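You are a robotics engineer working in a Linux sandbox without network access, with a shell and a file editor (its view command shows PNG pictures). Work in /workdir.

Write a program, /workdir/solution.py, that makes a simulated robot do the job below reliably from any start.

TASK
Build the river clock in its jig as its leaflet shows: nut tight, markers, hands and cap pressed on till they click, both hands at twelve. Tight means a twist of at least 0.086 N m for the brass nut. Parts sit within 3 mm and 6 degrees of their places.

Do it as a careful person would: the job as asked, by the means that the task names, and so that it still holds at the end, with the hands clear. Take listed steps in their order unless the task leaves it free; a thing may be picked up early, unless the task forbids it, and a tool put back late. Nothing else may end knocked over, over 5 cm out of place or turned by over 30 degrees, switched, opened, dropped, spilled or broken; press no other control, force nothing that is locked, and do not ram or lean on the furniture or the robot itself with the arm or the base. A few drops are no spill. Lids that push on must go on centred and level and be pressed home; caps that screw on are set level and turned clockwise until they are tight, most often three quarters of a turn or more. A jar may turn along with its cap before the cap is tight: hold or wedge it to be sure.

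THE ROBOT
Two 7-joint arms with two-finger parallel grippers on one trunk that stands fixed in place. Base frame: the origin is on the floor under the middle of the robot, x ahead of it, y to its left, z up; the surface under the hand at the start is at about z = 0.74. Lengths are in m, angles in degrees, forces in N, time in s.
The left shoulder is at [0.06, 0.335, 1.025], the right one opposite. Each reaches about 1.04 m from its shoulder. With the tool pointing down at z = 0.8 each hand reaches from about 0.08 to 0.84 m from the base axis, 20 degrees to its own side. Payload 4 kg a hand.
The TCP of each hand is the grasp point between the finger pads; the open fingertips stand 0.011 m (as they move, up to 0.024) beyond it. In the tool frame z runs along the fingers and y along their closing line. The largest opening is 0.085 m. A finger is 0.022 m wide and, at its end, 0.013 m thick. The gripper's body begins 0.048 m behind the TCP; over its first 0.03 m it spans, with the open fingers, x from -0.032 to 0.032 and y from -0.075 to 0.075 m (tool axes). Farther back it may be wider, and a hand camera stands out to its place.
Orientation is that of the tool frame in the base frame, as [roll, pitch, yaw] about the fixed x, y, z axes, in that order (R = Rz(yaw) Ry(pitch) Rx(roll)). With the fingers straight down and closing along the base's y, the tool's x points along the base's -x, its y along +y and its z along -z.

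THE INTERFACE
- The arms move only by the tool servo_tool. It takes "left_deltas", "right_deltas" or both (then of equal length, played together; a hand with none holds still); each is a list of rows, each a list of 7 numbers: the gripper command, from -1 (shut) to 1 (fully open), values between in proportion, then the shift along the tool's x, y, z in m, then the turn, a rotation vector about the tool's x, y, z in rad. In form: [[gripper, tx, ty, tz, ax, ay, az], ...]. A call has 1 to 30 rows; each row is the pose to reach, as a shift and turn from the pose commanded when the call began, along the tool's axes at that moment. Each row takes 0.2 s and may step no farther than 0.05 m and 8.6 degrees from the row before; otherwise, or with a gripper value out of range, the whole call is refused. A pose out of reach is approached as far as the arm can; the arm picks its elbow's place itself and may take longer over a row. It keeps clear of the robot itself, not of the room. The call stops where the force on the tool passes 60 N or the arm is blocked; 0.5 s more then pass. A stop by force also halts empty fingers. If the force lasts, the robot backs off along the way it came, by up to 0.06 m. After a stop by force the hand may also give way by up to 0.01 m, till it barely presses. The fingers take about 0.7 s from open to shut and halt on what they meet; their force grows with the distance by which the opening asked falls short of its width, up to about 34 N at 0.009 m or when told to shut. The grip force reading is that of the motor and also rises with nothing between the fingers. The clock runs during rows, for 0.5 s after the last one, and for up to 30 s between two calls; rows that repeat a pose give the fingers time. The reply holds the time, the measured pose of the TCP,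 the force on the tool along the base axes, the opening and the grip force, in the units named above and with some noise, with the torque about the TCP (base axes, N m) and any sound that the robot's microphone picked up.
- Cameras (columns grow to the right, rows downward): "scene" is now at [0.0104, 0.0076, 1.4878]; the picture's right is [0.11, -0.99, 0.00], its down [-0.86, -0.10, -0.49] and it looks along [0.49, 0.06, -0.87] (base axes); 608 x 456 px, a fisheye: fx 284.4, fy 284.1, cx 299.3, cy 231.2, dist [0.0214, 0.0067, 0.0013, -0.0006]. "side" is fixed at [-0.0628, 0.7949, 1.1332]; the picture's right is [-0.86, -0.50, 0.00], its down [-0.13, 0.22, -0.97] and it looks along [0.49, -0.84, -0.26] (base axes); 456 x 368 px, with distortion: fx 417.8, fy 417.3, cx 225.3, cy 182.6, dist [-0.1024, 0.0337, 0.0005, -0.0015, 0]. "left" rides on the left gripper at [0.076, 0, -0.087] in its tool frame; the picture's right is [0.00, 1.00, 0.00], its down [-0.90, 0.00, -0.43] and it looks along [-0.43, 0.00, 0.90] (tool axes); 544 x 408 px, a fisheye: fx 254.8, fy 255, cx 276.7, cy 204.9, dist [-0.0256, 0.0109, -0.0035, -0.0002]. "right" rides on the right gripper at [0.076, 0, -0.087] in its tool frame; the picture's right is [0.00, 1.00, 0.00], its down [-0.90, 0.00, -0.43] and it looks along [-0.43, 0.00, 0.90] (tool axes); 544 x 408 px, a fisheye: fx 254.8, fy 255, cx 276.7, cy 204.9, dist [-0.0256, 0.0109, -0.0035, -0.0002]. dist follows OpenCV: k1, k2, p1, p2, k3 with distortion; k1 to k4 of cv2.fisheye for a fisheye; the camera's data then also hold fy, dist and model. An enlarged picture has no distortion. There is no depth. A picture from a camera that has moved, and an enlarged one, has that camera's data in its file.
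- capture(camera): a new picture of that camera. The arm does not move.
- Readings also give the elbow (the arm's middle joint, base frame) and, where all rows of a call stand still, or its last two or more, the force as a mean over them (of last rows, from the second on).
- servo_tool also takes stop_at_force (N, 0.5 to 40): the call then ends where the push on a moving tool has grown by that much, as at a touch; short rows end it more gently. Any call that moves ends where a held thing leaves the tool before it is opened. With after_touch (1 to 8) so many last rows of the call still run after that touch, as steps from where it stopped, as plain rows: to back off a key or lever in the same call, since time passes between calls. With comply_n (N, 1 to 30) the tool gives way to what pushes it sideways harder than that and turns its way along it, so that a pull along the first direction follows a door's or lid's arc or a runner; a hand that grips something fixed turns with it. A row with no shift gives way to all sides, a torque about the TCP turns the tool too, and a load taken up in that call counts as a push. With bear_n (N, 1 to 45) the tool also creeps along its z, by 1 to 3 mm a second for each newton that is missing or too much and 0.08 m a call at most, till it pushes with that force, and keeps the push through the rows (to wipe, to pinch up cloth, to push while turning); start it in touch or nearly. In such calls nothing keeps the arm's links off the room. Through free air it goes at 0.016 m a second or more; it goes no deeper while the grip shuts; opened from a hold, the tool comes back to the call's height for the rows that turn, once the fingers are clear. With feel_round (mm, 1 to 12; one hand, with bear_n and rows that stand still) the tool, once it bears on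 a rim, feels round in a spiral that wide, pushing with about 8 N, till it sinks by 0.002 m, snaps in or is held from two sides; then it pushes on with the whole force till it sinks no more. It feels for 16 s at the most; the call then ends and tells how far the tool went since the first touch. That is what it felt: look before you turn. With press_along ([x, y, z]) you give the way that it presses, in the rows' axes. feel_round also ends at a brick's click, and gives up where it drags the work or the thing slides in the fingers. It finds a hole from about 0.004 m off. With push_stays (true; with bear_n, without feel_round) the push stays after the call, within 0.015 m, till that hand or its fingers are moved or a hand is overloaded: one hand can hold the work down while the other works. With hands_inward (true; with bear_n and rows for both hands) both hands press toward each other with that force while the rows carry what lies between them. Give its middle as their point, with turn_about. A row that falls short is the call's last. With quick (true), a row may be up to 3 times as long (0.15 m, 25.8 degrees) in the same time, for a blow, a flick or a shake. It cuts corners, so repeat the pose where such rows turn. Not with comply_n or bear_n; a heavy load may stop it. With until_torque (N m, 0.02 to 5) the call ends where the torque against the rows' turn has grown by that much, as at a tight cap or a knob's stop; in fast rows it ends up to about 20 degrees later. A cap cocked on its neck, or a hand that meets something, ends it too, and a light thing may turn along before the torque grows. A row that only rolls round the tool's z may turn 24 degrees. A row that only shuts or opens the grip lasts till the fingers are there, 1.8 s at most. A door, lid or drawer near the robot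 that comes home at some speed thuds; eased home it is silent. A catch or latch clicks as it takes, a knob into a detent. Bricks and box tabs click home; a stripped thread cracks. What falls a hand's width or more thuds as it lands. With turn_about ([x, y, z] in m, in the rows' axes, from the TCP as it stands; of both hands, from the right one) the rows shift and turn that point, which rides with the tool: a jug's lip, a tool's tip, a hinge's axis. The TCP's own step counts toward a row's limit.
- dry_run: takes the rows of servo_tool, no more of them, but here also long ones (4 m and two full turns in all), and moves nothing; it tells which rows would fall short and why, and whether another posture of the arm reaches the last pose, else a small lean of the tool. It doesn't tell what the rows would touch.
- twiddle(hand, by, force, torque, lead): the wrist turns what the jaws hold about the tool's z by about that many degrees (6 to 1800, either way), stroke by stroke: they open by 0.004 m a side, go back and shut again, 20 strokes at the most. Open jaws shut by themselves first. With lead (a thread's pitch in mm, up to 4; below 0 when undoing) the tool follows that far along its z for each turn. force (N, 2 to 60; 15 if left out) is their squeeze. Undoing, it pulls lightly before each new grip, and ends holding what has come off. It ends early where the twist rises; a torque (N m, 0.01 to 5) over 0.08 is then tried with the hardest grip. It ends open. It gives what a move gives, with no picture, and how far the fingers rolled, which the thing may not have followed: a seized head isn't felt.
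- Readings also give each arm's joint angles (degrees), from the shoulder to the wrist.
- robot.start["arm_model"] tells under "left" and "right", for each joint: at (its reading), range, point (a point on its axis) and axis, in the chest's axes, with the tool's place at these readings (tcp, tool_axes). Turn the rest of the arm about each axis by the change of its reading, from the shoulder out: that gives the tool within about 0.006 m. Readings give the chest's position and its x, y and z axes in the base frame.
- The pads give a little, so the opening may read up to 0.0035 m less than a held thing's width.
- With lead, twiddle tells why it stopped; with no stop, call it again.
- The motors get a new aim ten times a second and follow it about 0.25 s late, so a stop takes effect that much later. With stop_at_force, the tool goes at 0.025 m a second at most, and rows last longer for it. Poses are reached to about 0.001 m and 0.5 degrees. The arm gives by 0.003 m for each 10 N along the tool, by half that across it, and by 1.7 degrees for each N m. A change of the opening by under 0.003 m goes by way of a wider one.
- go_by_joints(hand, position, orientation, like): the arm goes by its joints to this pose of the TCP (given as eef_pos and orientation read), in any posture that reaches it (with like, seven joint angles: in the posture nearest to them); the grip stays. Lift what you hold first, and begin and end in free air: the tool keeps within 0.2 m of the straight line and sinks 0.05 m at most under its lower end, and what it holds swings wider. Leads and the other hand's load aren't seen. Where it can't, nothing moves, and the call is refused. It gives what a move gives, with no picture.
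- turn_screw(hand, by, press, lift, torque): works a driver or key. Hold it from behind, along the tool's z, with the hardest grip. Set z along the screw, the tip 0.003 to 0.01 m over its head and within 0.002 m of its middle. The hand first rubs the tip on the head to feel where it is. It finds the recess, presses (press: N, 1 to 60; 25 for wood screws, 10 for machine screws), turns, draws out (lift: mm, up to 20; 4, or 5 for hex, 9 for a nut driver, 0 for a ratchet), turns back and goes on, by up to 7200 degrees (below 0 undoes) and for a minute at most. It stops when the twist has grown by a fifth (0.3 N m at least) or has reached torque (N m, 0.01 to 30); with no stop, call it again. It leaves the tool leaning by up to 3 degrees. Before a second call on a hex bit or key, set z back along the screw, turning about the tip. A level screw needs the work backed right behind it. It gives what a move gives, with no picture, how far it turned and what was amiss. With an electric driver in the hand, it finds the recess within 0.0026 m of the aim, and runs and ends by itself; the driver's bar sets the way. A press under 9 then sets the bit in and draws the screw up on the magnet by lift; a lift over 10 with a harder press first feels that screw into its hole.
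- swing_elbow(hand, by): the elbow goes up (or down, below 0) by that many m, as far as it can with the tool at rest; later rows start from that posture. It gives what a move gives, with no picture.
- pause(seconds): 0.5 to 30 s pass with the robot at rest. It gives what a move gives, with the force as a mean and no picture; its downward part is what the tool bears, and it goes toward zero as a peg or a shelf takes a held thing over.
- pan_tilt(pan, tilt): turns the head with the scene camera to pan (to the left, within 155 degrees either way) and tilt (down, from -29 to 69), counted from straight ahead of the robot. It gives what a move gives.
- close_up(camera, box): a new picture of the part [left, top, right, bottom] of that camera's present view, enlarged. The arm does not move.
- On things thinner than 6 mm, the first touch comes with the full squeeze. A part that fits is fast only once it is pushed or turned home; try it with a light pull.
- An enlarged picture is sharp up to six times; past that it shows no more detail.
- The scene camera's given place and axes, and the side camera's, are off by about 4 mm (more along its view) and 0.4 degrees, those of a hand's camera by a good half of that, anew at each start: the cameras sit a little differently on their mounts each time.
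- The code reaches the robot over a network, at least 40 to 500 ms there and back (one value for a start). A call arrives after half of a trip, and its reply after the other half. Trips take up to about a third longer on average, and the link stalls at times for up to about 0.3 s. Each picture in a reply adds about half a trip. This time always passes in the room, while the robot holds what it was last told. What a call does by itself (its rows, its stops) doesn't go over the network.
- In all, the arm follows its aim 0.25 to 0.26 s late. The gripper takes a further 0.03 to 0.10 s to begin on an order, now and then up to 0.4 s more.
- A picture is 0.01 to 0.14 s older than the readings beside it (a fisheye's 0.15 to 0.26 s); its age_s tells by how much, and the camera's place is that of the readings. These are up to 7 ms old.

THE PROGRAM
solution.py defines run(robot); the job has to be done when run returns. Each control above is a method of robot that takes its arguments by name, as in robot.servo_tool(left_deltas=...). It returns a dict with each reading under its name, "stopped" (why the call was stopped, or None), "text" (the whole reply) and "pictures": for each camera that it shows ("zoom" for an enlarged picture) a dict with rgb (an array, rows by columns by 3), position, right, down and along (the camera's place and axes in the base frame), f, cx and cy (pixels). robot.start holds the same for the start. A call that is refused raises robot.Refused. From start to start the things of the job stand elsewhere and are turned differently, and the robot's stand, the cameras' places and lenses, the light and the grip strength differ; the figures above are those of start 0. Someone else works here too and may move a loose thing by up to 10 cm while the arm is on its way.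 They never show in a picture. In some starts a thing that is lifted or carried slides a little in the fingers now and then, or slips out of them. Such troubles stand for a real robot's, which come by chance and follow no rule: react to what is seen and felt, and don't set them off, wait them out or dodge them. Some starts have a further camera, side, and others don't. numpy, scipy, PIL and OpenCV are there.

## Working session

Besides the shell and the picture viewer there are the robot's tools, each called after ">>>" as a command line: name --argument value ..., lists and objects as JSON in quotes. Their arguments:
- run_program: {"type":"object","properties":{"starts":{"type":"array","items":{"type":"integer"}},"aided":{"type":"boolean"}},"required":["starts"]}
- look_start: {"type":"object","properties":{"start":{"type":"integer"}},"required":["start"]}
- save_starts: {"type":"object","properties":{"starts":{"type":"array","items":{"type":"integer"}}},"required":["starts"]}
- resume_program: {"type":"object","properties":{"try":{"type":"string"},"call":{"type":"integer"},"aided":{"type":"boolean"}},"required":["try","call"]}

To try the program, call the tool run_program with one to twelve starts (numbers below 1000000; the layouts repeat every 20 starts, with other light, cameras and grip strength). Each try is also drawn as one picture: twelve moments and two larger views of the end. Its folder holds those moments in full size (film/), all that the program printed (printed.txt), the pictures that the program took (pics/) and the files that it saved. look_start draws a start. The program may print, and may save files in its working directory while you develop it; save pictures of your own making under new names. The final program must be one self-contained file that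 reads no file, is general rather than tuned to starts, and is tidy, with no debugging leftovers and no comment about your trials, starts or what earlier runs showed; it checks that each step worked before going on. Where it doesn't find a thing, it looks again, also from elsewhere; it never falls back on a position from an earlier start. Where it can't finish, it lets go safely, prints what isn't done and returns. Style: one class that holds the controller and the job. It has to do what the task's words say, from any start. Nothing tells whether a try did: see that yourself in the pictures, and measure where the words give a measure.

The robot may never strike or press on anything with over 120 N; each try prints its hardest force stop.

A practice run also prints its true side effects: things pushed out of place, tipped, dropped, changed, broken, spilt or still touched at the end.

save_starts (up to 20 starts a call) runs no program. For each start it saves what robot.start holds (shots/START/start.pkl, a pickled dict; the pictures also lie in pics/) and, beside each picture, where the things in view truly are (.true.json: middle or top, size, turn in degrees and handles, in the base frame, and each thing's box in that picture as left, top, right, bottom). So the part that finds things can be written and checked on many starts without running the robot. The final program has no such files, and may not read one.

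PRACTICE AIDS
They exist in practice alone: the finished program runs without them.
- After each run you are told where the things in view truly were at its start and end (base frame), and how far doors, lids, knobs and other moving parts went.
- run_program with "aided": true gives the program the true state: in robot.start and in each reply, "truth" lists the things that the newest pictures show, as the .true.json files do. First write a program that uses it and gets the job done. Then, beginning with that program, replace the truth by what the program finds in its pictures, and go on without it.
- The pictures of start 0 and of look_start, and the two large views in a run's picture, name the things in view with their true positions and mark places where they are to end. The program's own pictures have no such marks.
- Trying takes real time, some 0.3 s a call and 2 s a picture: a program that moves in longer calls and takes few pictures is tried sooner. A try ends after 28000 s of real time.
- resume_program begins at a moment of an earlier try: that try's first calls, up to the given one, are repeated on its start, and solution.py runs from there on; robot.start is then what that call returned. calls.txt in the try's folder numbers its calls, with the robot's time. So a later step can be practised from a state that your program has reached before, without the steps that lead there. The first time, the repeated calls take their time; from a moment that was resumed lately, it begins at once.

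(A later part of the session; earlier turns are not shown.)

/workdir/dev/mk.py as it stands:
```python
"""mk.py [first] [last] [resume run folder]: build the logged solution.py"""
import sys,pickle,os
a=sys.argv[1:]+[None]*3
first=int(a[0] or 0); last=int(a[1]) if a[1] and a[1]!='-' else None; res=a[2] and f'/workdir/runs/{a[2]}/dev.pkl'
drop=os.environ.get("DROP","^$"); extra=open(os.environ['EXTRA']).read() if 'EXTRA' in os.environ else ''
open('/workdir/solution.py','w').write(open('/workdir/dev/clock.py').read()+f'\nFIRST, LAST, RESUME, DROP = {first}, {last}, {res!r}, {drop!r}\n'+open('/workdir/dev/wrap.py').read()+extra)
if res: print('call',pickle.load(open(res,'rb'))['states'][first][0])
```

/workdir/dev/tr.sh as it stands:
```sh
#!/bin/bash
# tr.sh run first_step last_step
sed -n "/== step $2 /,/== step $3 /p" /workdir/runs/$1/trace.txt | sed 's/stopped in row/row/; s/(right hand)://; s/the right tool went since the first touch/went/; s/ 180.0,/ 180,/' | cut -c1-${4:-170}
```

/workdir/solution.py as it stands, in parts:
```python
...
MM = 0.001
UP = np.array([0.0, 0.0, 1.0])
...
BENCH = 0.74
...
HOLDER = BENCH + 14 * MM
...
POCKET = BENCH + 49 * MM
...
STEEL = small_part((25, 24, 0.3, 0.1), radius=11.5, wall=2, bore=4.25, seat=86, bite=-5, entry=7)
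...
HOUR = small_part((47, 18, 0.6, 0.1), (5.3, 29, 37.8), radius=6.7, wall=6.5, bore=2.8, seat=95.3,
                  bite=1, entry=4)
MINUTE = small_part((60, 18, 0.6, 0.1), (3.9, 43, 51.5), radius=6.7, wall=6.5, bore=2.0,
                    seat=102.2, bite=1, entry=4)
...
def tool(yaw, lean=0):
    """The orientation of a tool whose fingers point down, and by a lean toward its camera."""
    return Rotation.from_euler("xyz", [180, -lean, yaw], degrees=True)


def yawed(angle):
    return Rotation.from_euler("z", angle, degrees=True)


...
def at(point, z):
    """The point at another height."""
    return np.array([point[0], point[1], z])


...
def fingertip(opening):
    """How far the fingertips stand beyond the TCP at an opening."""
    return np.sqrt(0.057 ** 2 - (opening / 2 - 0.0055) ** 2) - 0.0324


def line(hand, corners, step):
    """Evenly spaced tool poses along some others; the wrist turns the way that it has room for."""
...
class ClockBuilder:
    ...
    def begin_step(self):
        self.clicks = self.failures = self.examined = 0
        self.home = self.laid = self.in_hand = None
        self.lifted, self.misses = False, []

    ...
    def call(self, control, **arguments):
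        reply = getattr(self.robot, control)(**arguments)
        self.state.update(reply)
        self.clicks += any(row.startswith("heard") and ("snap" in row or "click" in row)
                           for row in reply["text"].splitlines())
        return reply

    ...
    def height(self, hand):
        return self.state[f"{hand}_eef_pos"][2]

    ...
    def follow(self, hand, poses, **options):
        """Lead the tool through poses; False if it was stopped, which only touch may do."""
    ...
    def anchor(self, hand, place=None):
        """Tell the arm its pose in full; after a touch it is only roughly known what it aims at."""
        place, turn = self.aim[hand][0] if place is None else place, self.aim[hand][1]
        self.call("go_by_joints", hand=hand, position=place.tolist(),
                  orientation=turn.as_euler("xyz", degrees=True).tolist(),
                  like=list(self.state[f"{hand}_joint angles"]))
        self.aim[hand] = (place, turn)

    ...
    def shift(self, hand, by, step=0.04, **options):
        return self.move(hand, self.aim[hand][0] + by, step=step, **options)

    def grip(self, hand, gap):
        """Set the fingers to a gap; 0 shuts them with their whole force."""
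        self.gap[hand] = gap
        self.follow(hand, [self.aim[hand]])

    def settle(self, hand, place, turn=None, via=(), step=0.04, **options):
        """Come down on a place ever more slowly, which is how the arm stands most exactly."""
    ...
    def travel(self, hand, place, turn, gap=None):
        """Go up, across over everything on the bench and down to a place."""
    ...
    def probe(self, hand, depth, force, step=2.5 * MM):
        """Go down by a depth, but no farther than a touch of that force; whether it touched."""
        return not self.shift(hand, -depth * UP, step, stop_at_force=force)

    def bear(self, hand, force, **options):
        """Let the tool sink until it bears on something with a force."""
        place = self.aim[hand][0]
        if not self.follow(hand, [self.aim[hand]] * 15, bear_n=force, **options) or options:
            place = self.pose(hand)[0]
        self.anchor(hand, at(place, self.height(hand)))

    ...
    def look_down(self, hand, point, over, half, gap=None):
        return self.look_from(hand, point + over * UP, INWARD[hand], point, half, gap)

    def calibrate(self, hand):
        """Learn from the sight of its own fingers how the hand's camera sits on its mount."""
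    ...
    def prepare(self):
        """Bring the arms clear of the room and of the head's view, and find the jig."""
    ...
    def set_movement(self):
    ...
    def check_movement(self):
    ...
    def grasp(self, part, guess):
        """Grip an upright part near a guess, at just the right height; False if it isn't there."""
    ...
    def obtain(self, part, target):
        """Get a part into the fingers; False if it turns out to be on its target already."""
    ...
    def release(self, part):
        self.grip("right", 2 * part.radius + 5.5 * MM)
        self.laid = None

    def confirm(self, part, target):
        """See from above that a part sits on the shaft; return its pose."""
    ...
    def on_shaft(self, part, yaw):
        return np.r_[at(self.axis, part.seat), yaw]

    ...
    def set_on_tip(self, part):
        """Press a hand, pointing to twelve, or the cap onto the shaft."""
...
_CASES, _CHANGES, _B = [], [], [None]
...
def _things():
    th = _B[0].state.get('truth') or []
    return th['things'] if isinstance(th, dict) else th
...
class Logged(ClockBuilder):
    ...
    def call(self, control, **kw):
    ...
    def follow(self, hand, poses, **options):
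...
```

View /tmp/m.png

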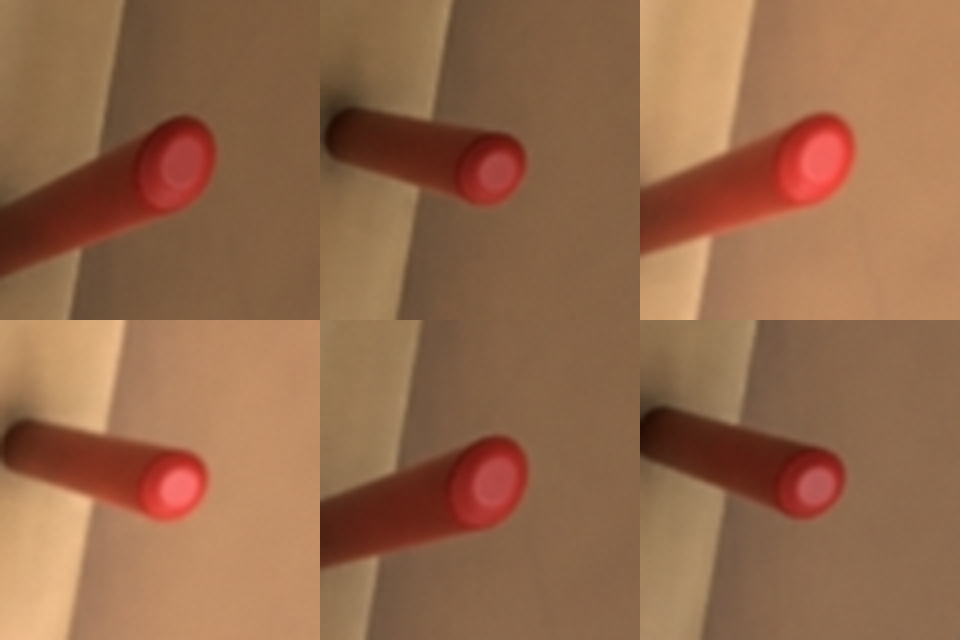

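```bash
cd /workdir && dev/tr.sh 033_start2 1 3 150 | grep -v spot | head -32; dev/tr.sh 042_start7 7 8 230 | grep -v "FIT.*spot"; dev/tr.sh 042_start7 3 5 140 | grep -v "FIT.*spot" | cut -c1-110 | head -50
```

```text
== step 1 movement after call 14
15 t26.2 settle<travel l [389.0 258.7 839.5] 180.1,0.1,-76.3 F[-0.2 -1.3 0.1] op75.4
    FIT#7 fetch_movement score 0.62 at [388.2 262.9 740.0] yaw 14.3 d [-1.2 3.6 0.0] 0.3
17 t31.1 settle<fetch_movement l [388.3 262.9 768.4] 180.2,0.0,-75.7 F[0.9 -0.2 -0.3] op75.4
18 t33.1 grip<take l [388.4 262.9 768.8] 180.2,0.0,-75.7 F[-0.2 0.3 -0.2] op56.1
19 t34.9 shift<fetch_movement l [389.5 262.2 790.1] 180.3,-0.1,-75.7 F[-0.2 -0.3 -0.2] op56.1
20 t37.2 rise<travel l [388.7 260.8 914.1] 180.2,0.0,-75.7 F[-0.7 0.1 -1.2] op56.1
22 t41.4 settle<travel l [466.2 68.5 855.8] 179.8,-0.1,-90.0 F[0.0 0.5 -0.3] op56.1
23 t43.5 settle<set_movement l [465.2 70.8 836.0] 179.9,-0.1,-90.0 F[0.8 0.5 -0.9] op56.1
24 t44.9 lower<set_movement l [466.8 67.0 827.8] 179.9,-0.1,-90.0 F[-0.7 -0.4 -0.6] op56.1
25 t48.6 bear<lower l [465.7 68.6 822.3] 180.1,-0.1,-90.0 F[-1.7 1.8 5.8] op56.1
27 t53.4 bear<lower l [466.8 68.7 817.1] 180.1,0.0,-89.9 F[-1.6 1.1 5.3] op56.1
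29 t55.5 grip<set_movement l [466.7 68.8 817.2] 180.1,-0.1,-89.9 F[0.1 0.1 -0.5] op68.0
30 t57.7 rise<park l [463.5 69.3 915.0] 180.1,-0.1,-89.9 F[0.5 0.5 -0.4] op68.0
32 t61.5 park<set_movement l [420.5 420.8 1040.1] 180.1,-0.2,-89.9 F[-0.5 -0.6 0.2] op68.0
== step 2 movement check after call 32
33 t65.1 settle<travel r [464.6 -7.8 918.7] 180.1,0.2,89.9 F[-0.6 -0.5 -0.4] op85.1
35 t66.8 grip<calibrate r [464.6 -7.8 918.7] 180,0.2,89.9 F[0.2 0.1 0.8] op60.5
    FIT#8 calibrate score 0.40 at [-0.8 0.1 3.5] yaw 0.0 d [-0.8 0.1 3.5] 0.0
37 t68.6 grip<calibrate r [464.6 -7.8 918.7] 180,0.2,89.9 F[0.0 -0.5 -0.5] op30.4
    FIT#9 calibrate score 0.33 at [-0.7 0.3 3.0] yaw 0.0 d [-0.7 0.3 3.0] 0.0
    FIT#10 check_movement score 0.67 at [463.1 70.7 789.0] yaw -0.0 d [-2.6 1.5 0.0] 0.0
!!  movement check RuntimeError("it isn't in the pocket")
40 t72.2 settle<travel r [464.2 -7.5 918.5] 180,0.2,89.9 F[-0.2 -0.3 -0.8] op30.4
42 t74.0 grip<calibrate r [464.2 -7.4 918.8] 180,0.2,89.9 F[-0.1 1.1 0.2] op59.8
    FIT#11 calibrate score 0.37 at [-0.2 -0.1 2.4] yaw 0.0 d [-0.2 -0.1 2.4] 0.0
44 t76.1 grip<calibrate r [464.2 -7.4 918.8] 180,0.2,89.9 F[0.0 -1.3 -0.6] op29.8
    FIT#12 calibrate score 0.31 at [-0.3 0.1 1.9] yaw 0.0 d [-0.3 0.1 1.9] 0.0
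    FIT#13 check_movement score 0.68 at [463.3 70.2 789.0] yaw 0.2 d [-2.5 1.0 0.0] 0.2
!!  movement check RuntimeError("it isn't in the pocket")
== step 3 clearing the right hand after call 46
== step 7 nut after call 133
134 t286.9 rise<travel r [463.1 72.0 915.6] 180.2,0.0,90.1 F[-0.5 0.1 0.1] op43.3
136 t291.7 settle<travel r [632.5 -171.0 811.1] 180,-0.2,119.9 F[-0.9 0.1 0.2] op29.5
    FIT#37 see<grasp score 0.46 at [633.7 -169.3 756.0] yaw 120.0 d [1.7 1.2 0.0] 0.0
138 t294.7 settle<grasp r [632.4 -169.4 777.7] 180,-0.2,119.9 F[0.6 -0.7 0.8] op29.5
139 t295.9 grip<take r [632.3 -169.3 777.7] 180,-0.2,119.9 F[-0.4 0.5 -0.7] op18.8
140 t297.4 rise<bring r [633.3 -168.8 793.3] 180,-0.2,119.9 F[-0.3 1.0 -0.6] op18.8
142 t303.9 settle<bring r [463.4 71.6 887.7] 180,0.0,130.0 F[0.5 0.3 -0.8] op18.8
143 t305.0 settle<bring r [463.5 71.5 887.7] 180,0.0,130.0 F[-0.4 -1.0 0.0] op18.8
    FIT#38 see<offer score 0.41 at [463.5 71.9 866.0] yaw 130.0 d [-0.5 0.9 0.0] 0.0
145 t306.9 lower<start_thread r [463.1 71.4 878.3] 180,0.0,130.0 F[0.5 -0.3 -1.2] op18.8
146 t310.7 bear<lower r [462.8 70.8 859.4] 180,0.0,130.0 F[0.0 -0.7 -1.0] op18.8
148 t315.3 bear<lower r [464.7 71.5 857.6] 180,0.0,130.0 F[-0.2 -0.7 3.6] op18.8
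150 t325.1 bear<start_thread r [463.9 69.2 855.4] 180.3,0.1,130.0 F[1.3 1.5 0.7] op18.8 went: [0.0011, -0.0028, -0.0028] row 15  it sank and bears again, or is held from two sides;  
152 t330.9 start_thread<set_nut r [464.5 69.6 854.4] 180.2,0.2,-9.9 F[0.2 0.0 5.7] op18.8
154 t333.1 grip<start_thread r [464.5 69.4 854.2] 180.2,0.2,-9.8 F[0.1 0.8 0.3] op26.5
156 t365.9 set_nut<traced r [464.1 70.1 854.7] 180.1,0.2,-10.3 F[0.7 -1.0 -0.9] op28.9 fingers rolled: 360.0 strokes: 4
158 t398.5 set_nut<traced r [464.9 69.5 854.4] 180.4,0.0,-10.3 F[-0.1 0.2 0.4] op28.9 fingers rolled: 360.0 strokes: 4
160 t431.0 set_nut<traced r [464.2 70.0 854.9] 180.2,0.3,-10.0 F[0.0 0.4 -0.7] op28.6 fingers rolled: 360.0 strokes: 4
162 t463.2 set_nut<traced r [464.5 70.7 855.7] 179.8,0.3,-10.3 F[-0.5 0.0 -0.5] op27.5 fingers rolled: 360.0 strokes: 4
164 t495.7 set_nut<traced r [464.9 70.1 855.1] 179.8,0.0,-10.0 F[-0.2 0.6 -0.1] op27.5 fingers rolled: 360.0 strokes: 4
166 t525.0 set_nut<traced r [463.5 69.5 855.4] 180,0.3,-35.3 F[0.2 0.5 -0.5] op27.5 fingers rolled: 252.0 strokes: 4 stopped: the twist at the wrist rose to the torque asked for
167 t526.5 rise<confirm r [464.8 69.7 883.1] 180,0.3,-35.3 F[-0.1 0.2 -0.5] op27.5
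169 t529.4 settle<confirm r [463.1 70.9 888.0] 180,0.3,-35.3 F[-0.6 0.1 0.1] op38.8
    FIT#39 see<confirm score 0.32 at [464.2 69.7 828.0] yaw 130.0 d [0.8 -2.3 0.0] 0.0
== step 8 dial check after call 170
== step 3 rubber washer after call 41
42 t74.0 settle<travel r [639.0 -114.1 811.7] 179.8,-0.1,120.2 F[-0.1 -0.3 -0.3] op39.2
    FIT#12 see<grasp score 0.47 at [643.0 -114.7 756.0] yaw 120.0 d [3.5 1.3 0.0] 0.0
44 t77.2 settle<grasp r [641.2 -113.1 773.9] 179.9,-0.1,120.2 F[0.0 -0.5 0.6] op39.2
46 t80.1 settle<grasp r [642.4 -114.5 774.7] 179.8,-0.1,120.2 F[0.6 0.8 0.5] op39.2
47 t81.4 grip<take r [642.3 -114.6 774.5] 179.8,-0.1,120.2 F[0.2 -0.9 -0.5] op28.0
48 t82.9 rise<bring r [642.8 -115.6 792.2] 179.8,-0.1,120.2 F[-0.7 0.1 1.1] op28.0
50 t89.2 settle<bring r [462.5 71.5 881.8] 180.1,0.0,90.2 F[0.6 0.5 -0.5] op28.0
    FIT#13 see<offer score 0.38 at [462.7 70.4 863.3] yaw 90.0 d [0.2 -0.7 0.0] 0.0
52 t91.2 lower<set_washer r [463.0 71.5 874.5] 180.1,0.0,90.2 F[0.2 0.3 -0.1] op28.0
53 t94.9 bear<lower r [464.0 73.1 867.3] 180,0.0,90.2 F[-1.0 -0.4 3.6] op28.0
55 t99.6 bear<lower r [463.5 72.8 860.0] 180,0.0,90.2 F[-0.7 -0.9 2.8] op28.0
57 t104.3 bear<lower r [463.7 73.0 860.0] 180,0.0,90.2 F[0.2 -0.2 2.4] op28.0
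59 t112.2 bear<lower r [467.8 68.7 853.8] 180.1,0.0,90.2 F[-0.3 -0.4 0.5] op28.0 went: [0.0031, -0.0036, -0.00
61 t116.9 bear<lower r [467.9 68.6 853.8] 180.1,0.0,90.2 F[0.0 0.7 3.5] op28.0
63 t139.1 bear<lower r [465.6 70.6 827.5] 180,-0.1,90.1 F[0.0 0.2 1.3] op28.0 went: [-0.0024, 0.0002, -0.0252]
65 t141.2 grip<release r [466.5 69.7 829.2] 180,0.0,90.1 F[-0.3 -0.9 2.7] op31.5
66 t142.9 rise<confirm r [464.4 70.0 882.4] 180,0.0,90.0 F[0.8 0.1 0.0] op32.9
68 t145.8 settle<confirm r [463.2 71.3 887.4] 180.1,0.1,90.1 F[-1.0 -0.2 0.4] op48.3
    FIT#14 see<confirm score 0.34 at [465.1 70.1 805.0] yaw 90.0 d [1.6 -1.0 0.0] 0.0
== step 4 dial after call 69
70 t150.0 rise<park r [462.3 71.0 915.8] 180,0.0,90.1 F[0.1 0.4 0.1] op48.3
72 t154.4 park<fetch_dial r [450.8 -269.5 1039.2] 180.1,0.1,90.1 F[-0.1 -0.5 0.2] op48.3
73 t157.3 settle<travel l [547.3 451.6 938.6] 179.9,0.0,-90.1 F[-0.3 -0.5 -0.1] op34.6
    FIT#17 fit_dial<fetch_dial score 0.25 at [547.2 375.3 808.0] yaw 0.0 d [0.4 -0.8 0.0] 0.0
    FIT#18 fit_dial<fetch_dial score 0.39 at [547.2 375.6 808.0] yaw -19.9 d [0.0 0.2 0.0] -19.9
75 t161.3 settle<fetch_dial l [575.3 487.2 934.4] 180,-21.9,-105.2 F[0.8 -0.1 0.2] op34.6
76 t166.6 settle<fetch_dial r [516.1 264.2 933.5] 180.1,-21.9,75.2 F[0.3 -0.1 -0.4] op35.5
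77 t168.7 carry_by<fetch_dial l [576.5 487.0 845.4] 180,-21.9,-105.2 F[-0.3 -0.4 1.3] op34.6 | r [518.4 264.3 
    FIT#19 see_dial<fetch_dial score 0.40 at [545.7 377.5 809.9] yaw -19.7 d [-1.5 1.9 1.9] 0.2
    FIT#20 see_dial<fetch_dial score 0.40 at [545.7 377.5 809.9] yaw -19.7 d [0.0 0.0 0.0] 0.0
79 t173.3 carry_by<fetch_dial l [576.5 485.7 802.4] 180,-21.9,-105.2 F[0.6 -0.6 -1.1] op34.6 | r [518.1 264.2 
80 t175.9 carry_by<fetch_dial l [574.2 477.3 803.0] 180.1,-21.6,-105.2 F[0.9 3.7 0.4] op34.6 | r [519.9 274.9 
81 t177.6 carry_by<squeeze l [573.9 477.2 803.4] 179.9,-21.6,-104.9 F[2.4 6.7 -0.9] op35.3 | r [522.3 276.1 79
82 t179.2 carry_by<squeeze l [572.4 475.9 803.6] 180.1,-21.2,-104.8 F[2.9 10.0 -0.4] op35.3 | r [520.1 275.4 7
83 t184.4 carry_by<carry_dial l [572.0 475.7 880.4] 179.9,-21.2,-104.5 F[3.0 11.2 -1.1] op35.3 | r [521.3 276.
84 t191.1 carry_by<carry_dial l [463.0 191.8 878.7] 179.9,-21.8,-85.8 F[-1.2 10.7 -1.9] op35.3 | r [475.6 -12.
85 t192.6 carry_by<carry_dial l [455.2 174.1 880.1] 179.9,-21.5,-84.6 F[-0.1 11.7 -2.1] op35.3 | r [472.4 -30.
    FIT#21 see_dial<carry_dial score 0.25 at [461.2 71.7 887.5] yaw -0.5 d [-2.3 0.6 1.5] -0.5
    FIT#22 see_dial<carry_dial score 0.25 at [461.2 71.7 887.5] yaw -0.5 d [0.0 0.0 0.0] 0.0
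87 t195.9 carry_by<set_dial l [455.1 173.2 879.3] 179.9,-21.5,-83.9 F[-0.9 10.5 -1.8] op35.3 | r [477.6 -33.1 
    FIT#23 see_dial<set_dial score 0.26 at [465.0 69.8 886.8] yaw -0.0 d [1.5 -1.3 -0.8] 0.0
    FIT#24 see_dial<set_dial score 0.26 at [465.0 69.8 886.8] yaw -0.0 d [0.0 0.0 0.0] 0.0
89 t198.3 carry_by<set_dial l [454.4 173.6 879.1] 179.9,-21.5,-83.9 F[-0.4 10.4 -1.5] op35.3 | r [475.6 -31.2 
    FIT#25 see_dial<set_dial score 0.25 at [463.7 70.8 886.9] yaw -0.0 d [0.2 -0.4 0.2] 0.0
    FIT#26 see_dial<set_dial score 0.25 at [463.7 70.8 886.9] yaw -0.0 d [0.0 0.0 0.0] 0.0
91 t203.7 carry_by<set_dial l [453.8 173.2 850.1] 179.9,-21.5,-84.0 F[-0.7 11.4 -1.4] op35.3 | r [475.5 -31.1 
92 t210.4 sway_down<set_dial l [455.1 175.1 839.4] 179.9,-21.5,-83.9 F[0.4 10.6 -2.6] op35.3 | r [474.2 -31.2 
    FIT#27 see_dial<set_dial score 0.24 at [462.5 70.8 848.2] yaw -0.6 d [-1.1 0.0 -4.3] -0.6
    FIT#28 see_dial<set_dial score 0.24 at [462.5 70.8 848.2] yaw -0.6 d [0.0 0.0 0.0] 0.0
```

```bash
cd /workdir && for r in 033_start4 033_start5 033_start6 029_start0; do echo $r; awk '/== step .* (hour hand|minute hand|cap) /{p=1} /== step .* clearing/{p=0} p' runs/$r/trace.txt | grep -E "==|FIT|bear|probe|take|!!" | sed -E 's/ t[0-9.]+ / /; s/ r \[/ [/; s/ +FIT#[0-9]+//; s/ after call.*//; s/ d \[.*//; s/(stopped in row|went:).*//' | cut -c1-110; done | head -130
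```

```text
033_start4
== step 22 hour hand
 see<fetch score 0.64 at [553.6 -228.7 756.0] yaw 0.6
380 grip<take [553.4 -229.1 780.3] 179.9,0.1,0.6 F[0.1 0.1 0.7] op13.2
 see<offer score 0.43 at [465.8 68.6 864.1] yaw -1.7
388 bear<lower [466.0 69.0 861.9] 180.1,-0.1,1.9 F[0.9 -0.8 5.0] op13.2 heard: snap
 see<confirm score 0.50 at [466.0 69.7 835.3] yaw -0.1
== step 23 minute hand
 see<fetch score 0.61 at [554.0 -280.6 756.0] yaw 0.5
400 grip<take [553.2 -280.3 781.6] 180.0,0.0,0.6 F[-0.3 -0.2 -0.6] op13.4
 see<offer score 0.45 at [466.4 70.3 864.7] yaw -1.5
408 bear<lower [464.5 69.4 867.7] 180.1,-0.1,1.7 F[0.6 1.3 4.3] op13.4 heard: snap
 see<confirm score 0.55 at [464.8 69.4 842.2] yaw 0.4
== step 24 cap
 see<fetch score 0.53 at [549.2 -158.6 756.0] yaw 0.0
421 grip<take [549.7 -158.1 780.7] 180.0,0.0,119.9 F[0.6 0.2 0.0] op12.4
 see<offer score 0.44 at [465.3 69.3 865.5] yaw 90.0
427 bear<lower [466.6 69.5 877.8] 179.8,-0.1,89.8 F[0.6 0.1 2.0] op12.4
429 bear<lower [467.0 70.0 877.8] 179.9,-0.2,89.8 F[0.8 -0.2 3.3] op12.4
431 bear<lower [465.5 71.4 876.1] 180.1,0.7,89.9 F[0.4 -0.3 2.2] op12.4 the right tool went since the first to
434 bear<lower [465.5 70.0 875.2] 180.3,0.1,90.2 F[-0.4 -0.1 1.3] op12.4 the right tool went since the first t
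436 shift<probe [465.1 70.8 873.3] 180.2,0.1,90.2 F[0.2 0.6 -0.9] op12.2 heard: snap 
 see<confirm score 0.59 at [464.5 69.3 848.3] yaw 0.0
033_start5
== step 22 hour hand
 see<fetch score 0.66 at [566.7 -241.7 756.0] yaw -22.3
387 grip<take [567.1 -242.4 782.1] 180.1,0.0,-22.3 F[-0.1 1.2 0.3] op13.6
 see<offer score 0.36 at [465.8 70.2 864.5] yaw -11.3
395 bear<lower [466.0 69.8 861.4] 180.0,-0.2,13.0 F[0.0 0.3 5.0] op13.1
397 shift<probe [466.0 69.7 861.7] 180.0,-0.2,13.0 F[-0.2 -1.3 2.5] op13.1 
401 shift<probe [466.0 69.3 866.3] 180.0,0.4,13.0 F[-0.7 -0.9 1.8] op6.3 heard: snap 
 see<confirm score 0.49 at [466.0 70.3 835.3] yaw 2.5
== step 23 minute hand
 see<fetch score 0.64 at [545.7 -289.8 756.0] yaw -22.3
413 grip<take [545.8 -289.4 781.6] 180.1,0.1,-22.4 F[-0.3 0.4 -0.3] op13.5
 see<offer score 0.44 at [465.6 69.8 864.5] yaw -0.3
421 bear<lower [463.9 69.5 869.3] 180.0,-0.2,1.8 F[1.2 -0.3 5.2] op13.5 heard: snap
 see<confirm score 0.56 at [464.7 69.7 842.2] yaw 0.8
== step 24 cap
 see<fetch score 0.52 at [591.0 -175.6 756.0] yaw 0.0
434 grip<take [590.9 -176.1 782.0] 180.0,0.0,119.9 F[-0.1 0.1 0.8] op12.3
 see<offer score 0.45 at [464.9 68.7 865.4] yaw 90.0
441 bear<lower [463.7 71.2 875.4] 179.9,0.0,90.2 F[-0.4 -2.4 2.2] op12.3
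443 shift<probe [464.2 70.6 875.2] 180.0,0.0,90.2 F[-0.5 -0.1 0.8] op12.3 heard: snap 
 see<confirm score 0.58 at [464.5 69.7 848.3] yaw 0.0
033_start6
== step 22 hour hand
 see<fetch score 0.66 at [543.4 -279.4 756.0] yaw 6.6
379 grip<take [544.3 -279.1 781.9] 180.1,0.1,6.6 F[-0.1 0.0 0.2] op13.5
 see<offer score 0.42 at [463.2 69.8 863.8] yaw 0.8
387 bear<lower [466.6 71.3 867.6] 180.3,0.1,-0.3 F[0.7 -0.6 5.0] op13.5
389 bear<lower [466.2 71.2 867.7] 180.1,-0.2,-0.3 F[0.7 -0.6 5.3] op13.5
391 bear<lower [465.0 70.6 861.4] 180.1,0.0,-0.3 F[0.4 -0.5 0.5] op13.5 the right tool went since the first to
 see<confirm score 0.49 at [465.1 70.2 835.3] yaw 0.2
== step 23 minute hand
 see<fetch score 0.65 at [548.2 -332.7 756.0] yaw 6.5
403 grip<take [549.0 -332.4 781.0] 179.9,-0.1,6.5 F[-0.2 -0.4 -0.4] op13.5
 see<offer score 0.43 at [465.4 70.1 865.2] yaw 2.4
411 bear<lower [464.7 70.8 867.7] 180.1,-0.4,-1.9 F[2.3 -1.8 6.3] op13.5 heard: snap
 see<confirm score 0.56 at [465.1 69.6 842.2] yaw 0.6
== step 24 cap
 see<fetch score 0.53 at [531.7 -209.8 756.0] yaw 0.0
424 grip<take [532.0 -209.6 781.2] 179.9,-0.1,119.9 F[0.4 0.5 0.4] op12.5
 see<offer score 0.43 at [463.2 67.9 863.2] yaw 90.0
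431 bear<lower [464.8 72.7 875.7] 179.9,0.2,90.3 F[-0.4 -0.9 3.2] op12.5
433 shift<probe [464.9 72.6 874.7] 179.8,0.2,90.3 F[-0.5 -0.9 -0.6] op12.5 heard: snap 
 see<confirm score 0.60 at [464.7 69.3 848.3] yaw 0.0
029_start0
== step 22 hour hand
 see<fetch score 0.66 at [502.4 -198.0 756.0] yaw 2.3
254 grip<take [500.2 -198.8 780.7] 180.0,0.0,2.4 F[0.4 -0.9 1.1] op13.6
 see<offer score 0.39 at [465.1 70.4 868.0] yaw 1.4
259 probe<lower [461.7 70.2 867.0] 180.1,-0.2,-2.0 F[0.3 0.1 0.1] op13.6 
260 feel<lower [461.2 68.5 860.8] 179.9,-0.3,-2.1 F[0.7 -0.5 0.6] op13.6 the right tool went since the first t
 see<confirm score 0.48 at [463.9 69.7 835.3] yaw -0.7
== step 23 minute hand
 see<fetch score 0.64 at [505.1 -248.9 756.0] yaw 2.3
269 grip<take [506.2 -249.1 782.7] 179.9,0.0,2.4 F[-0.1 0.0 -0.6] op13.6
 see<offer score 0.43 at [462.6 71.4 867.9] yaw -2.6
274 probe<lower [465.7 71.3 880.2] 180.1,0.0,1.9 F[-0.8 0.5 1.6] op13.6 
275 feel<lower [464.6 68.8 869.4] 180.2,-0.5,1.9 F[0.9 0.5 0.2] op13.6 the right tool went since the first tou
 see<confirm score 0.56 at [463.9 69.5 842.2] yaw -0.2
== step 24 cap
 see<fetch score 0.55 at [498.1 -128.0 756.0] yaw 0.0
285 grip<take [498.9 -128.4 781.3] 180.0,-0.1,119.9 F[0.3 0.5 -0.4] op12.1
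 see<offer score 0.46 at [462.1 71.8 868.2] yaw 90.0
289 probe<lower [462.3 69.5 879.0] 180.0,-0.3,90.1 F[-0.5 0.0 0.6] op12.1 
292 probe<click [467.3 84.0 872.9] 179.4,-0.7,89.3 F[-1.6 -0.3 14.2] op12.3
296 probe<click [467.0 83.1 871.9] 179.4,-0.6,89.3 F[-0.9 -3.2 7.3] op0.0
!!  cap RuntimeError("it didn't click")
!!  cap ValueError('expected a matrix (2-D array), got a 1 array')
```

```bash
cd /workdir && cat /tmp/t.py; cut -c1-130 runs/041_start4/trace.txt | head -70
```

```text
def run(robot):
    b=ClockBuilder.__new__(ClockBuilder); b.robot=robot; b.state=dict(robot.start); b.state.update(robot.pause(seconds=0.5)); b.clicks=0
    b.aim={h:b.pose(h) for h in PARKING}; b.gap={'right':0.034,'left':0.085}; b.taken_from={}
    def show(tag): s=b.state; print(tag, np.round(np.array(s['right_eef_pos'])*1000,1), s['right_ft_force'], round(s['right_opening']*1000,1), s['right_grasp_force'])
    def close(gaps,**o):
        rows=b.rows('right',[b.aim['right']]*len(gaps))
        for r,g in zip(rows['right_deltas'],gaps): r[0]=2*g/0.085-1
        r=b.call('servo_tool',**rows,**o); b.gap['right']=gaps[-1]; show(f'close {gaps[-1]} {r["stopped"]}')
    P=np.array([0.4955,0.0075,0.858])
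    for end,press in ((0.020,1.5),(0.018,3),(0.016,4)):
        b.gap['right']=0.031; b.move('right',P,tool(45)); b.anchor('right'); b.probe('right',0.014,4,2*MM); show('touch')
        b.shift('right',-press*MM*UP); show('press')
        close(list(np.linspace(0.027,end,12))+[end]*3)
        b.shift('right',0.015*UP,2*MM); show('lift')
        robot.close_up(camera='right',box=[200,200,350,350])
        b.grip('right',0); show('full')
        robot.close_up(camera='right',box=[200,200,350,350])
        b.probe('right',0.02,3,2*MM); b.grip('right',0.031)cut: runs/041_start4/trace.txt: No such file or directory
```

```bash
cd /workdir && cat runs/041_start4/printed.txt; dev/tr.sh 040_start4 6 7 130 | grep -E "pick_up|pinch|take|grasp|PLAN|!!" | head -30
```

```text
touch [495.4   8.1 849.5] [-0.7, 0.6, 1.3] 30.6 0.3
press [495.4   8.2 849.5] [-0.2, -1.3, 2.2] 30.6 0.2
close 0.02 None [494.5   8.7 852. ] [-1.1, -0.3, 6.3] 19.9 0.0
lift [495.5   7.6 862.8] [0.6, -0.3, 0.1] 19.9 0.0
full [495.4   7.5 862.4] [-0.1, 0.0, -0.4] 0.0 22.5
touch [494.2   7.1 848.3] [0.3, -0.2, 0.5] 30.8 0.1
press [494.7   7.3 848.2] [-2.6, -1.1, 5.7] 31.1 0.7
close 0.018 None [494.7   9.8 850.5] [-1.9, 1.1, 6.5] 17.7 0.1
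lift [497.    8.9 860.6] [0.1, -0.5, -0.3] 17.7 0.1
full [497.2   8.5 861. ] [-0.3, 0.7, 1.6] 2.0 23.4
touch [495.9   8.  849.5] [0.4, -0.5, 0.7] 30.7 0.1
press [496.    8.  849.4] [-1.3, 0.1, 6.2] 30.7 0.0
close 0.016 None [497.3   5.9 851. ] [0.6, 0.5, 7.7] 14.5 0.3
lift [495.6   7.9 859. ] [-0.6, 0.5, -0.2] 16.0 0.0
full [495.5   7.9 858.8] [-0.4, 0.1, 0.1] 2.1 22.9
    FIT#34 see<grasp score 0.58 at [549.3 -103.8 756.0] yaw 120.0 d [-0.5 2.9 0.0] 0.0
147 t287.6 settle<grasp r [549.1 -103.8 775.4] 180.1,0.1,120.0 F[-0.5 -0.3 0.0] op34.4
148 t288.9 grip<take r [549.1 -103.8 775.6] 180.1,0.1,120.0 F[0.6 -0.4 -0.1] op21.2
!!  steel washer RuntimeError('forced drop')
    PLAN cost 0 yaw 90 lean -0 later -0 tips [495.2 7.5 826.0] plain True ground 0.826
    FIT#35 see<grasp score 0.57 at [494.2 7.8 826.0] yaw 90.0 d [-1.0 0.3 0.0] 0.0
167 t320.8 settle<grasp r [494.8 8.4 848.9] 180,0.2,90.1 F[-0.3 0.1 1.7] op34.0 row 6  touch
168 t321.7 pinch<grasp r [494.9 8.5 848.8] 180,0.1,90.1 F[-0.1 -0.3 2.3] op34.0
169 t323.1 grip<take r [495.6 8.4 850.4] 179.9,-0.2,90.0 F[-2.0 0.2 6.7] op0.1
170 t324.6 grip<take r [495.3 8.2 850.2] 180.1,0.0,90.0 F[-0.5 0.4 -0.7] op34.0
!!  steel washer RuntimeError('the fingers missed it')
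    PLAN cost 2 yaw 45 lean -0 later -0 tips [495.9 8.1 826.0] plain True ground 0.826
    FIT#36 see<grasp score 0.52 at [495.4 7.7 826.0] yaw 45.0 d [-0.5 -0.5 0.0] 0.0
179 t344.3 settle<grasp r [494.9 8.1 849.3] 180,-0.1,45.0 F[-0.7 -0.3 0.8] op34.0 row 6  touch
180 t345.2 pinch<grasp r [493.6 7.0 850.4] 180,-0.2,45.0 F[-0.8 -1.0 1.4] op34.0
181 t346.4 grip<take r [495.6 9.4 851.8] 180,-0.4,45.2 F[-0.5 0.6 7.8] op0.2
182 t348.1 grip<take r [495.5 9.7 851.7] 180,-0.4,45.2 F[-0.3 -0.3 -0.5] op34.1
!!  steel washer RuntimeError('the fingers missed it')
    PLAN cost 1 yaw 124 lean -0 later -0 tips [498.3 5.6 826.0] plain True ground 0.826
190 t366.9 pick_up<retrieve r [497.8 4.9 862.5] 179.9,0.2,123.8 F[-0.2 -0.1 1.2] op34.1
191 t369.2 pick_up<retrieve r [498.3 5.9 850.0] 179.9,0.2,123.8 F[-0.7 -0.1 3.3] op34.1
192 t370.0 pinch<pick_up r [498.5 6.0 849.9] 179.9,0.1,124.0 F[-2.4 -1.2 5.2] op34.1
193 t371.5 grip<take r [498.7 6.1 851.1] 179.9,0.1,124.0 F[-2.0 -0.2 9.5] op0.1
194 t373.4 grip<take r [498.6 6.1 851.0] 180,0.1,124.0 F[0.9 0.1 0.3] op34.1
195 t375.6 pick_up<retrieve r [497.9 6.9 918.7] 179.9,0.1,124.0 F[-0.7 0.6 0.9] op34.1
!!  steel washer RuntimeError('the fingers missed it')
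```

```bash
cd /workdir && cat > /tmp/t.py <<'E'

import os, resource
def run(robot):
    b = _B[0] = Logged(robot); n = int(os.getcwd().split('start')[-1]) if 'start' in os.getcwd() else int(robot.start['left_eef_pos'][0] * 1e4)
    rng = np.random.default_rng(n); s = b.state
    def true(name):
        b.call('close_up', camera='right', box=[150, 60, 400, 330])
        return next((t for t in _things() if name in t['name']), None)
    def close(gaps, **o):
        rows = b.rows('right', [b.aim['right']] * len(gaps))
        for r, g in zip(rows['right_deltas'], gaps): r[0] = 2 * g / 0.085 - 1
        b.call('servo_tool', **rows, **o); b.gap['right'] = gaps[-1]
    try:
        b.prepare()
        if n % 4 == 3:
            b.set_movement(); b.check_movement(); b.twelve = b.jig[3]
            for part in (HOUR, MINUTE):
                b.begin_step(); target = b.on_shaft(part, b.jig[3]); b.set_on_tip(part)
                for by, lim in ((12, 0.05), (-12, 0.15)):
                    pose = b.confirm(part, target); print('yaw', pose[3].round(1))
                    b.grasp(part, pose); place, turn = b.aim['right']
                    r = b.call('servo_tool', **b.rows('right', line('right', [(place, turn), (place, yawed(by / 3) * turn), (place, yawed(by * 2 / 3) * turn), (place, yawed(by) * turn)], MM) + [(place, yawed(by) * turn)] * 3), until_torque=lim)
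                    print(' turned', by, r['stopped'], s['right_moment'], s['right_orientation']); b.aim['right'] = b.pose('right'); b.release(part); b.aim['right'] = (b.aim['right'][0], tool(0))
                print('yaw', b.confirm(part, target)[3].round(1))
            return
        b.axis = b.jig[:3]; b.look_down("right", at(b.jig, POCKET), 0.217, 0.12); b.calibrate("right")
        b.obtain(STEEL, None)
        spot = np.array([0.33, 0.07, BENCH]) if n % 2 else at(b.trays[0].centre, HOLDER)
        if not n % 2: spot = np.array([0.5, -0.4, BENCH])
        b.travel('right', spot + 0.035 * UP, tool(90)); b.probe('right', 0.02, 3); b.grip('right', 0.034)
        for k in range(11):
            b.travel('right', at(spot, BENCH + 0.075), tool(90), 0.031); t = true('steel')
            if t is None or t['tilt'] not in (0, 180) and 3 < t['tilt'] < 177: print('ENDS', t and (t['centre'], t['tilt'])); break
            spot = at(t['centre'], BENCH)
            lean = rng.choice([0, 0, 0, 12, 30]); press = rng.choice([-0.5, 1, 4, 12, 25]); end = rng.choice([22.4, 21.8, 21, 20]); slow = rng.choice([1, 8])
            turn = tool(90, lean); corner = turn.apply([-11 * MM * (lean > 0), 0, fingertip(0.023)])
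            ahead = turn.apply([1, 0, 0]) * [1, 1, 0] * (-2 * MM * (lean > 0))
            b.settle('right', spot + ahead + 4 * MM * UP - corner, turn)
            if press > 0: b.follow('right', [b.aim['right']] * 15, bear_n=max(press, 2), press_along=turn.inv().apply(-UP).tolist()); b.aim['right'] = (at(b.aim['right'][0], b.height('right') - press * 0.3 * MM), turn); b.anchor('right')
            else: b.bear('right', 2); b.anchor('right', b.aim['right'][0] + 0.8 * MM * UP)
            z0, f0 = b.height('right'), s['right_ft_force'][2]
            close(list(np.linspace(0.027, end * MM, slow + 1)[1:]) + [end * MM] * 4)
            line_ = f"lean {lean} press {press} end {end} slow {slow}: F {f0:.0f}>{s['right_ft_force'][2]:.0f} dz {(b.height('right') - z0) / MM:.1f} op {s['right_opening'] / MM:.1f} g {s['right_grasp_force']}"
            try: b.shift('right', (0.012 + press * 0.3 * MM) * UP, 2 * MM); b.shift('right', 0.01 * UP)
            except RuntimeError: line_ += ' lost'
            t = true('steel'); up = t and t['centre'][2] > BENCH + 0.014
            print(line_, f"| op {s['right_opening'] / MM:.1f}", 'HELD' if up else '', t and t['tilt'])
            if up: b.probe('right', 0.03, 2, 2 * MM)
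            b.grip('right', 0.034); b.shift('right', 0.02 * UP)
    except Exception: print(_tb.format_exc()[-500:])
    finally: print('t', s['t'], 'MB', resource.getrusage(resource.RUSAGE_SELF).ru_maxrss // 1024, os.getcwd())
E
EXTRA=/tmp/t.py python3 dev/mk.py 0 - && python3 -c "import ast;ast.parse(open('solution.py').read())"
```

```text
(no output)
```

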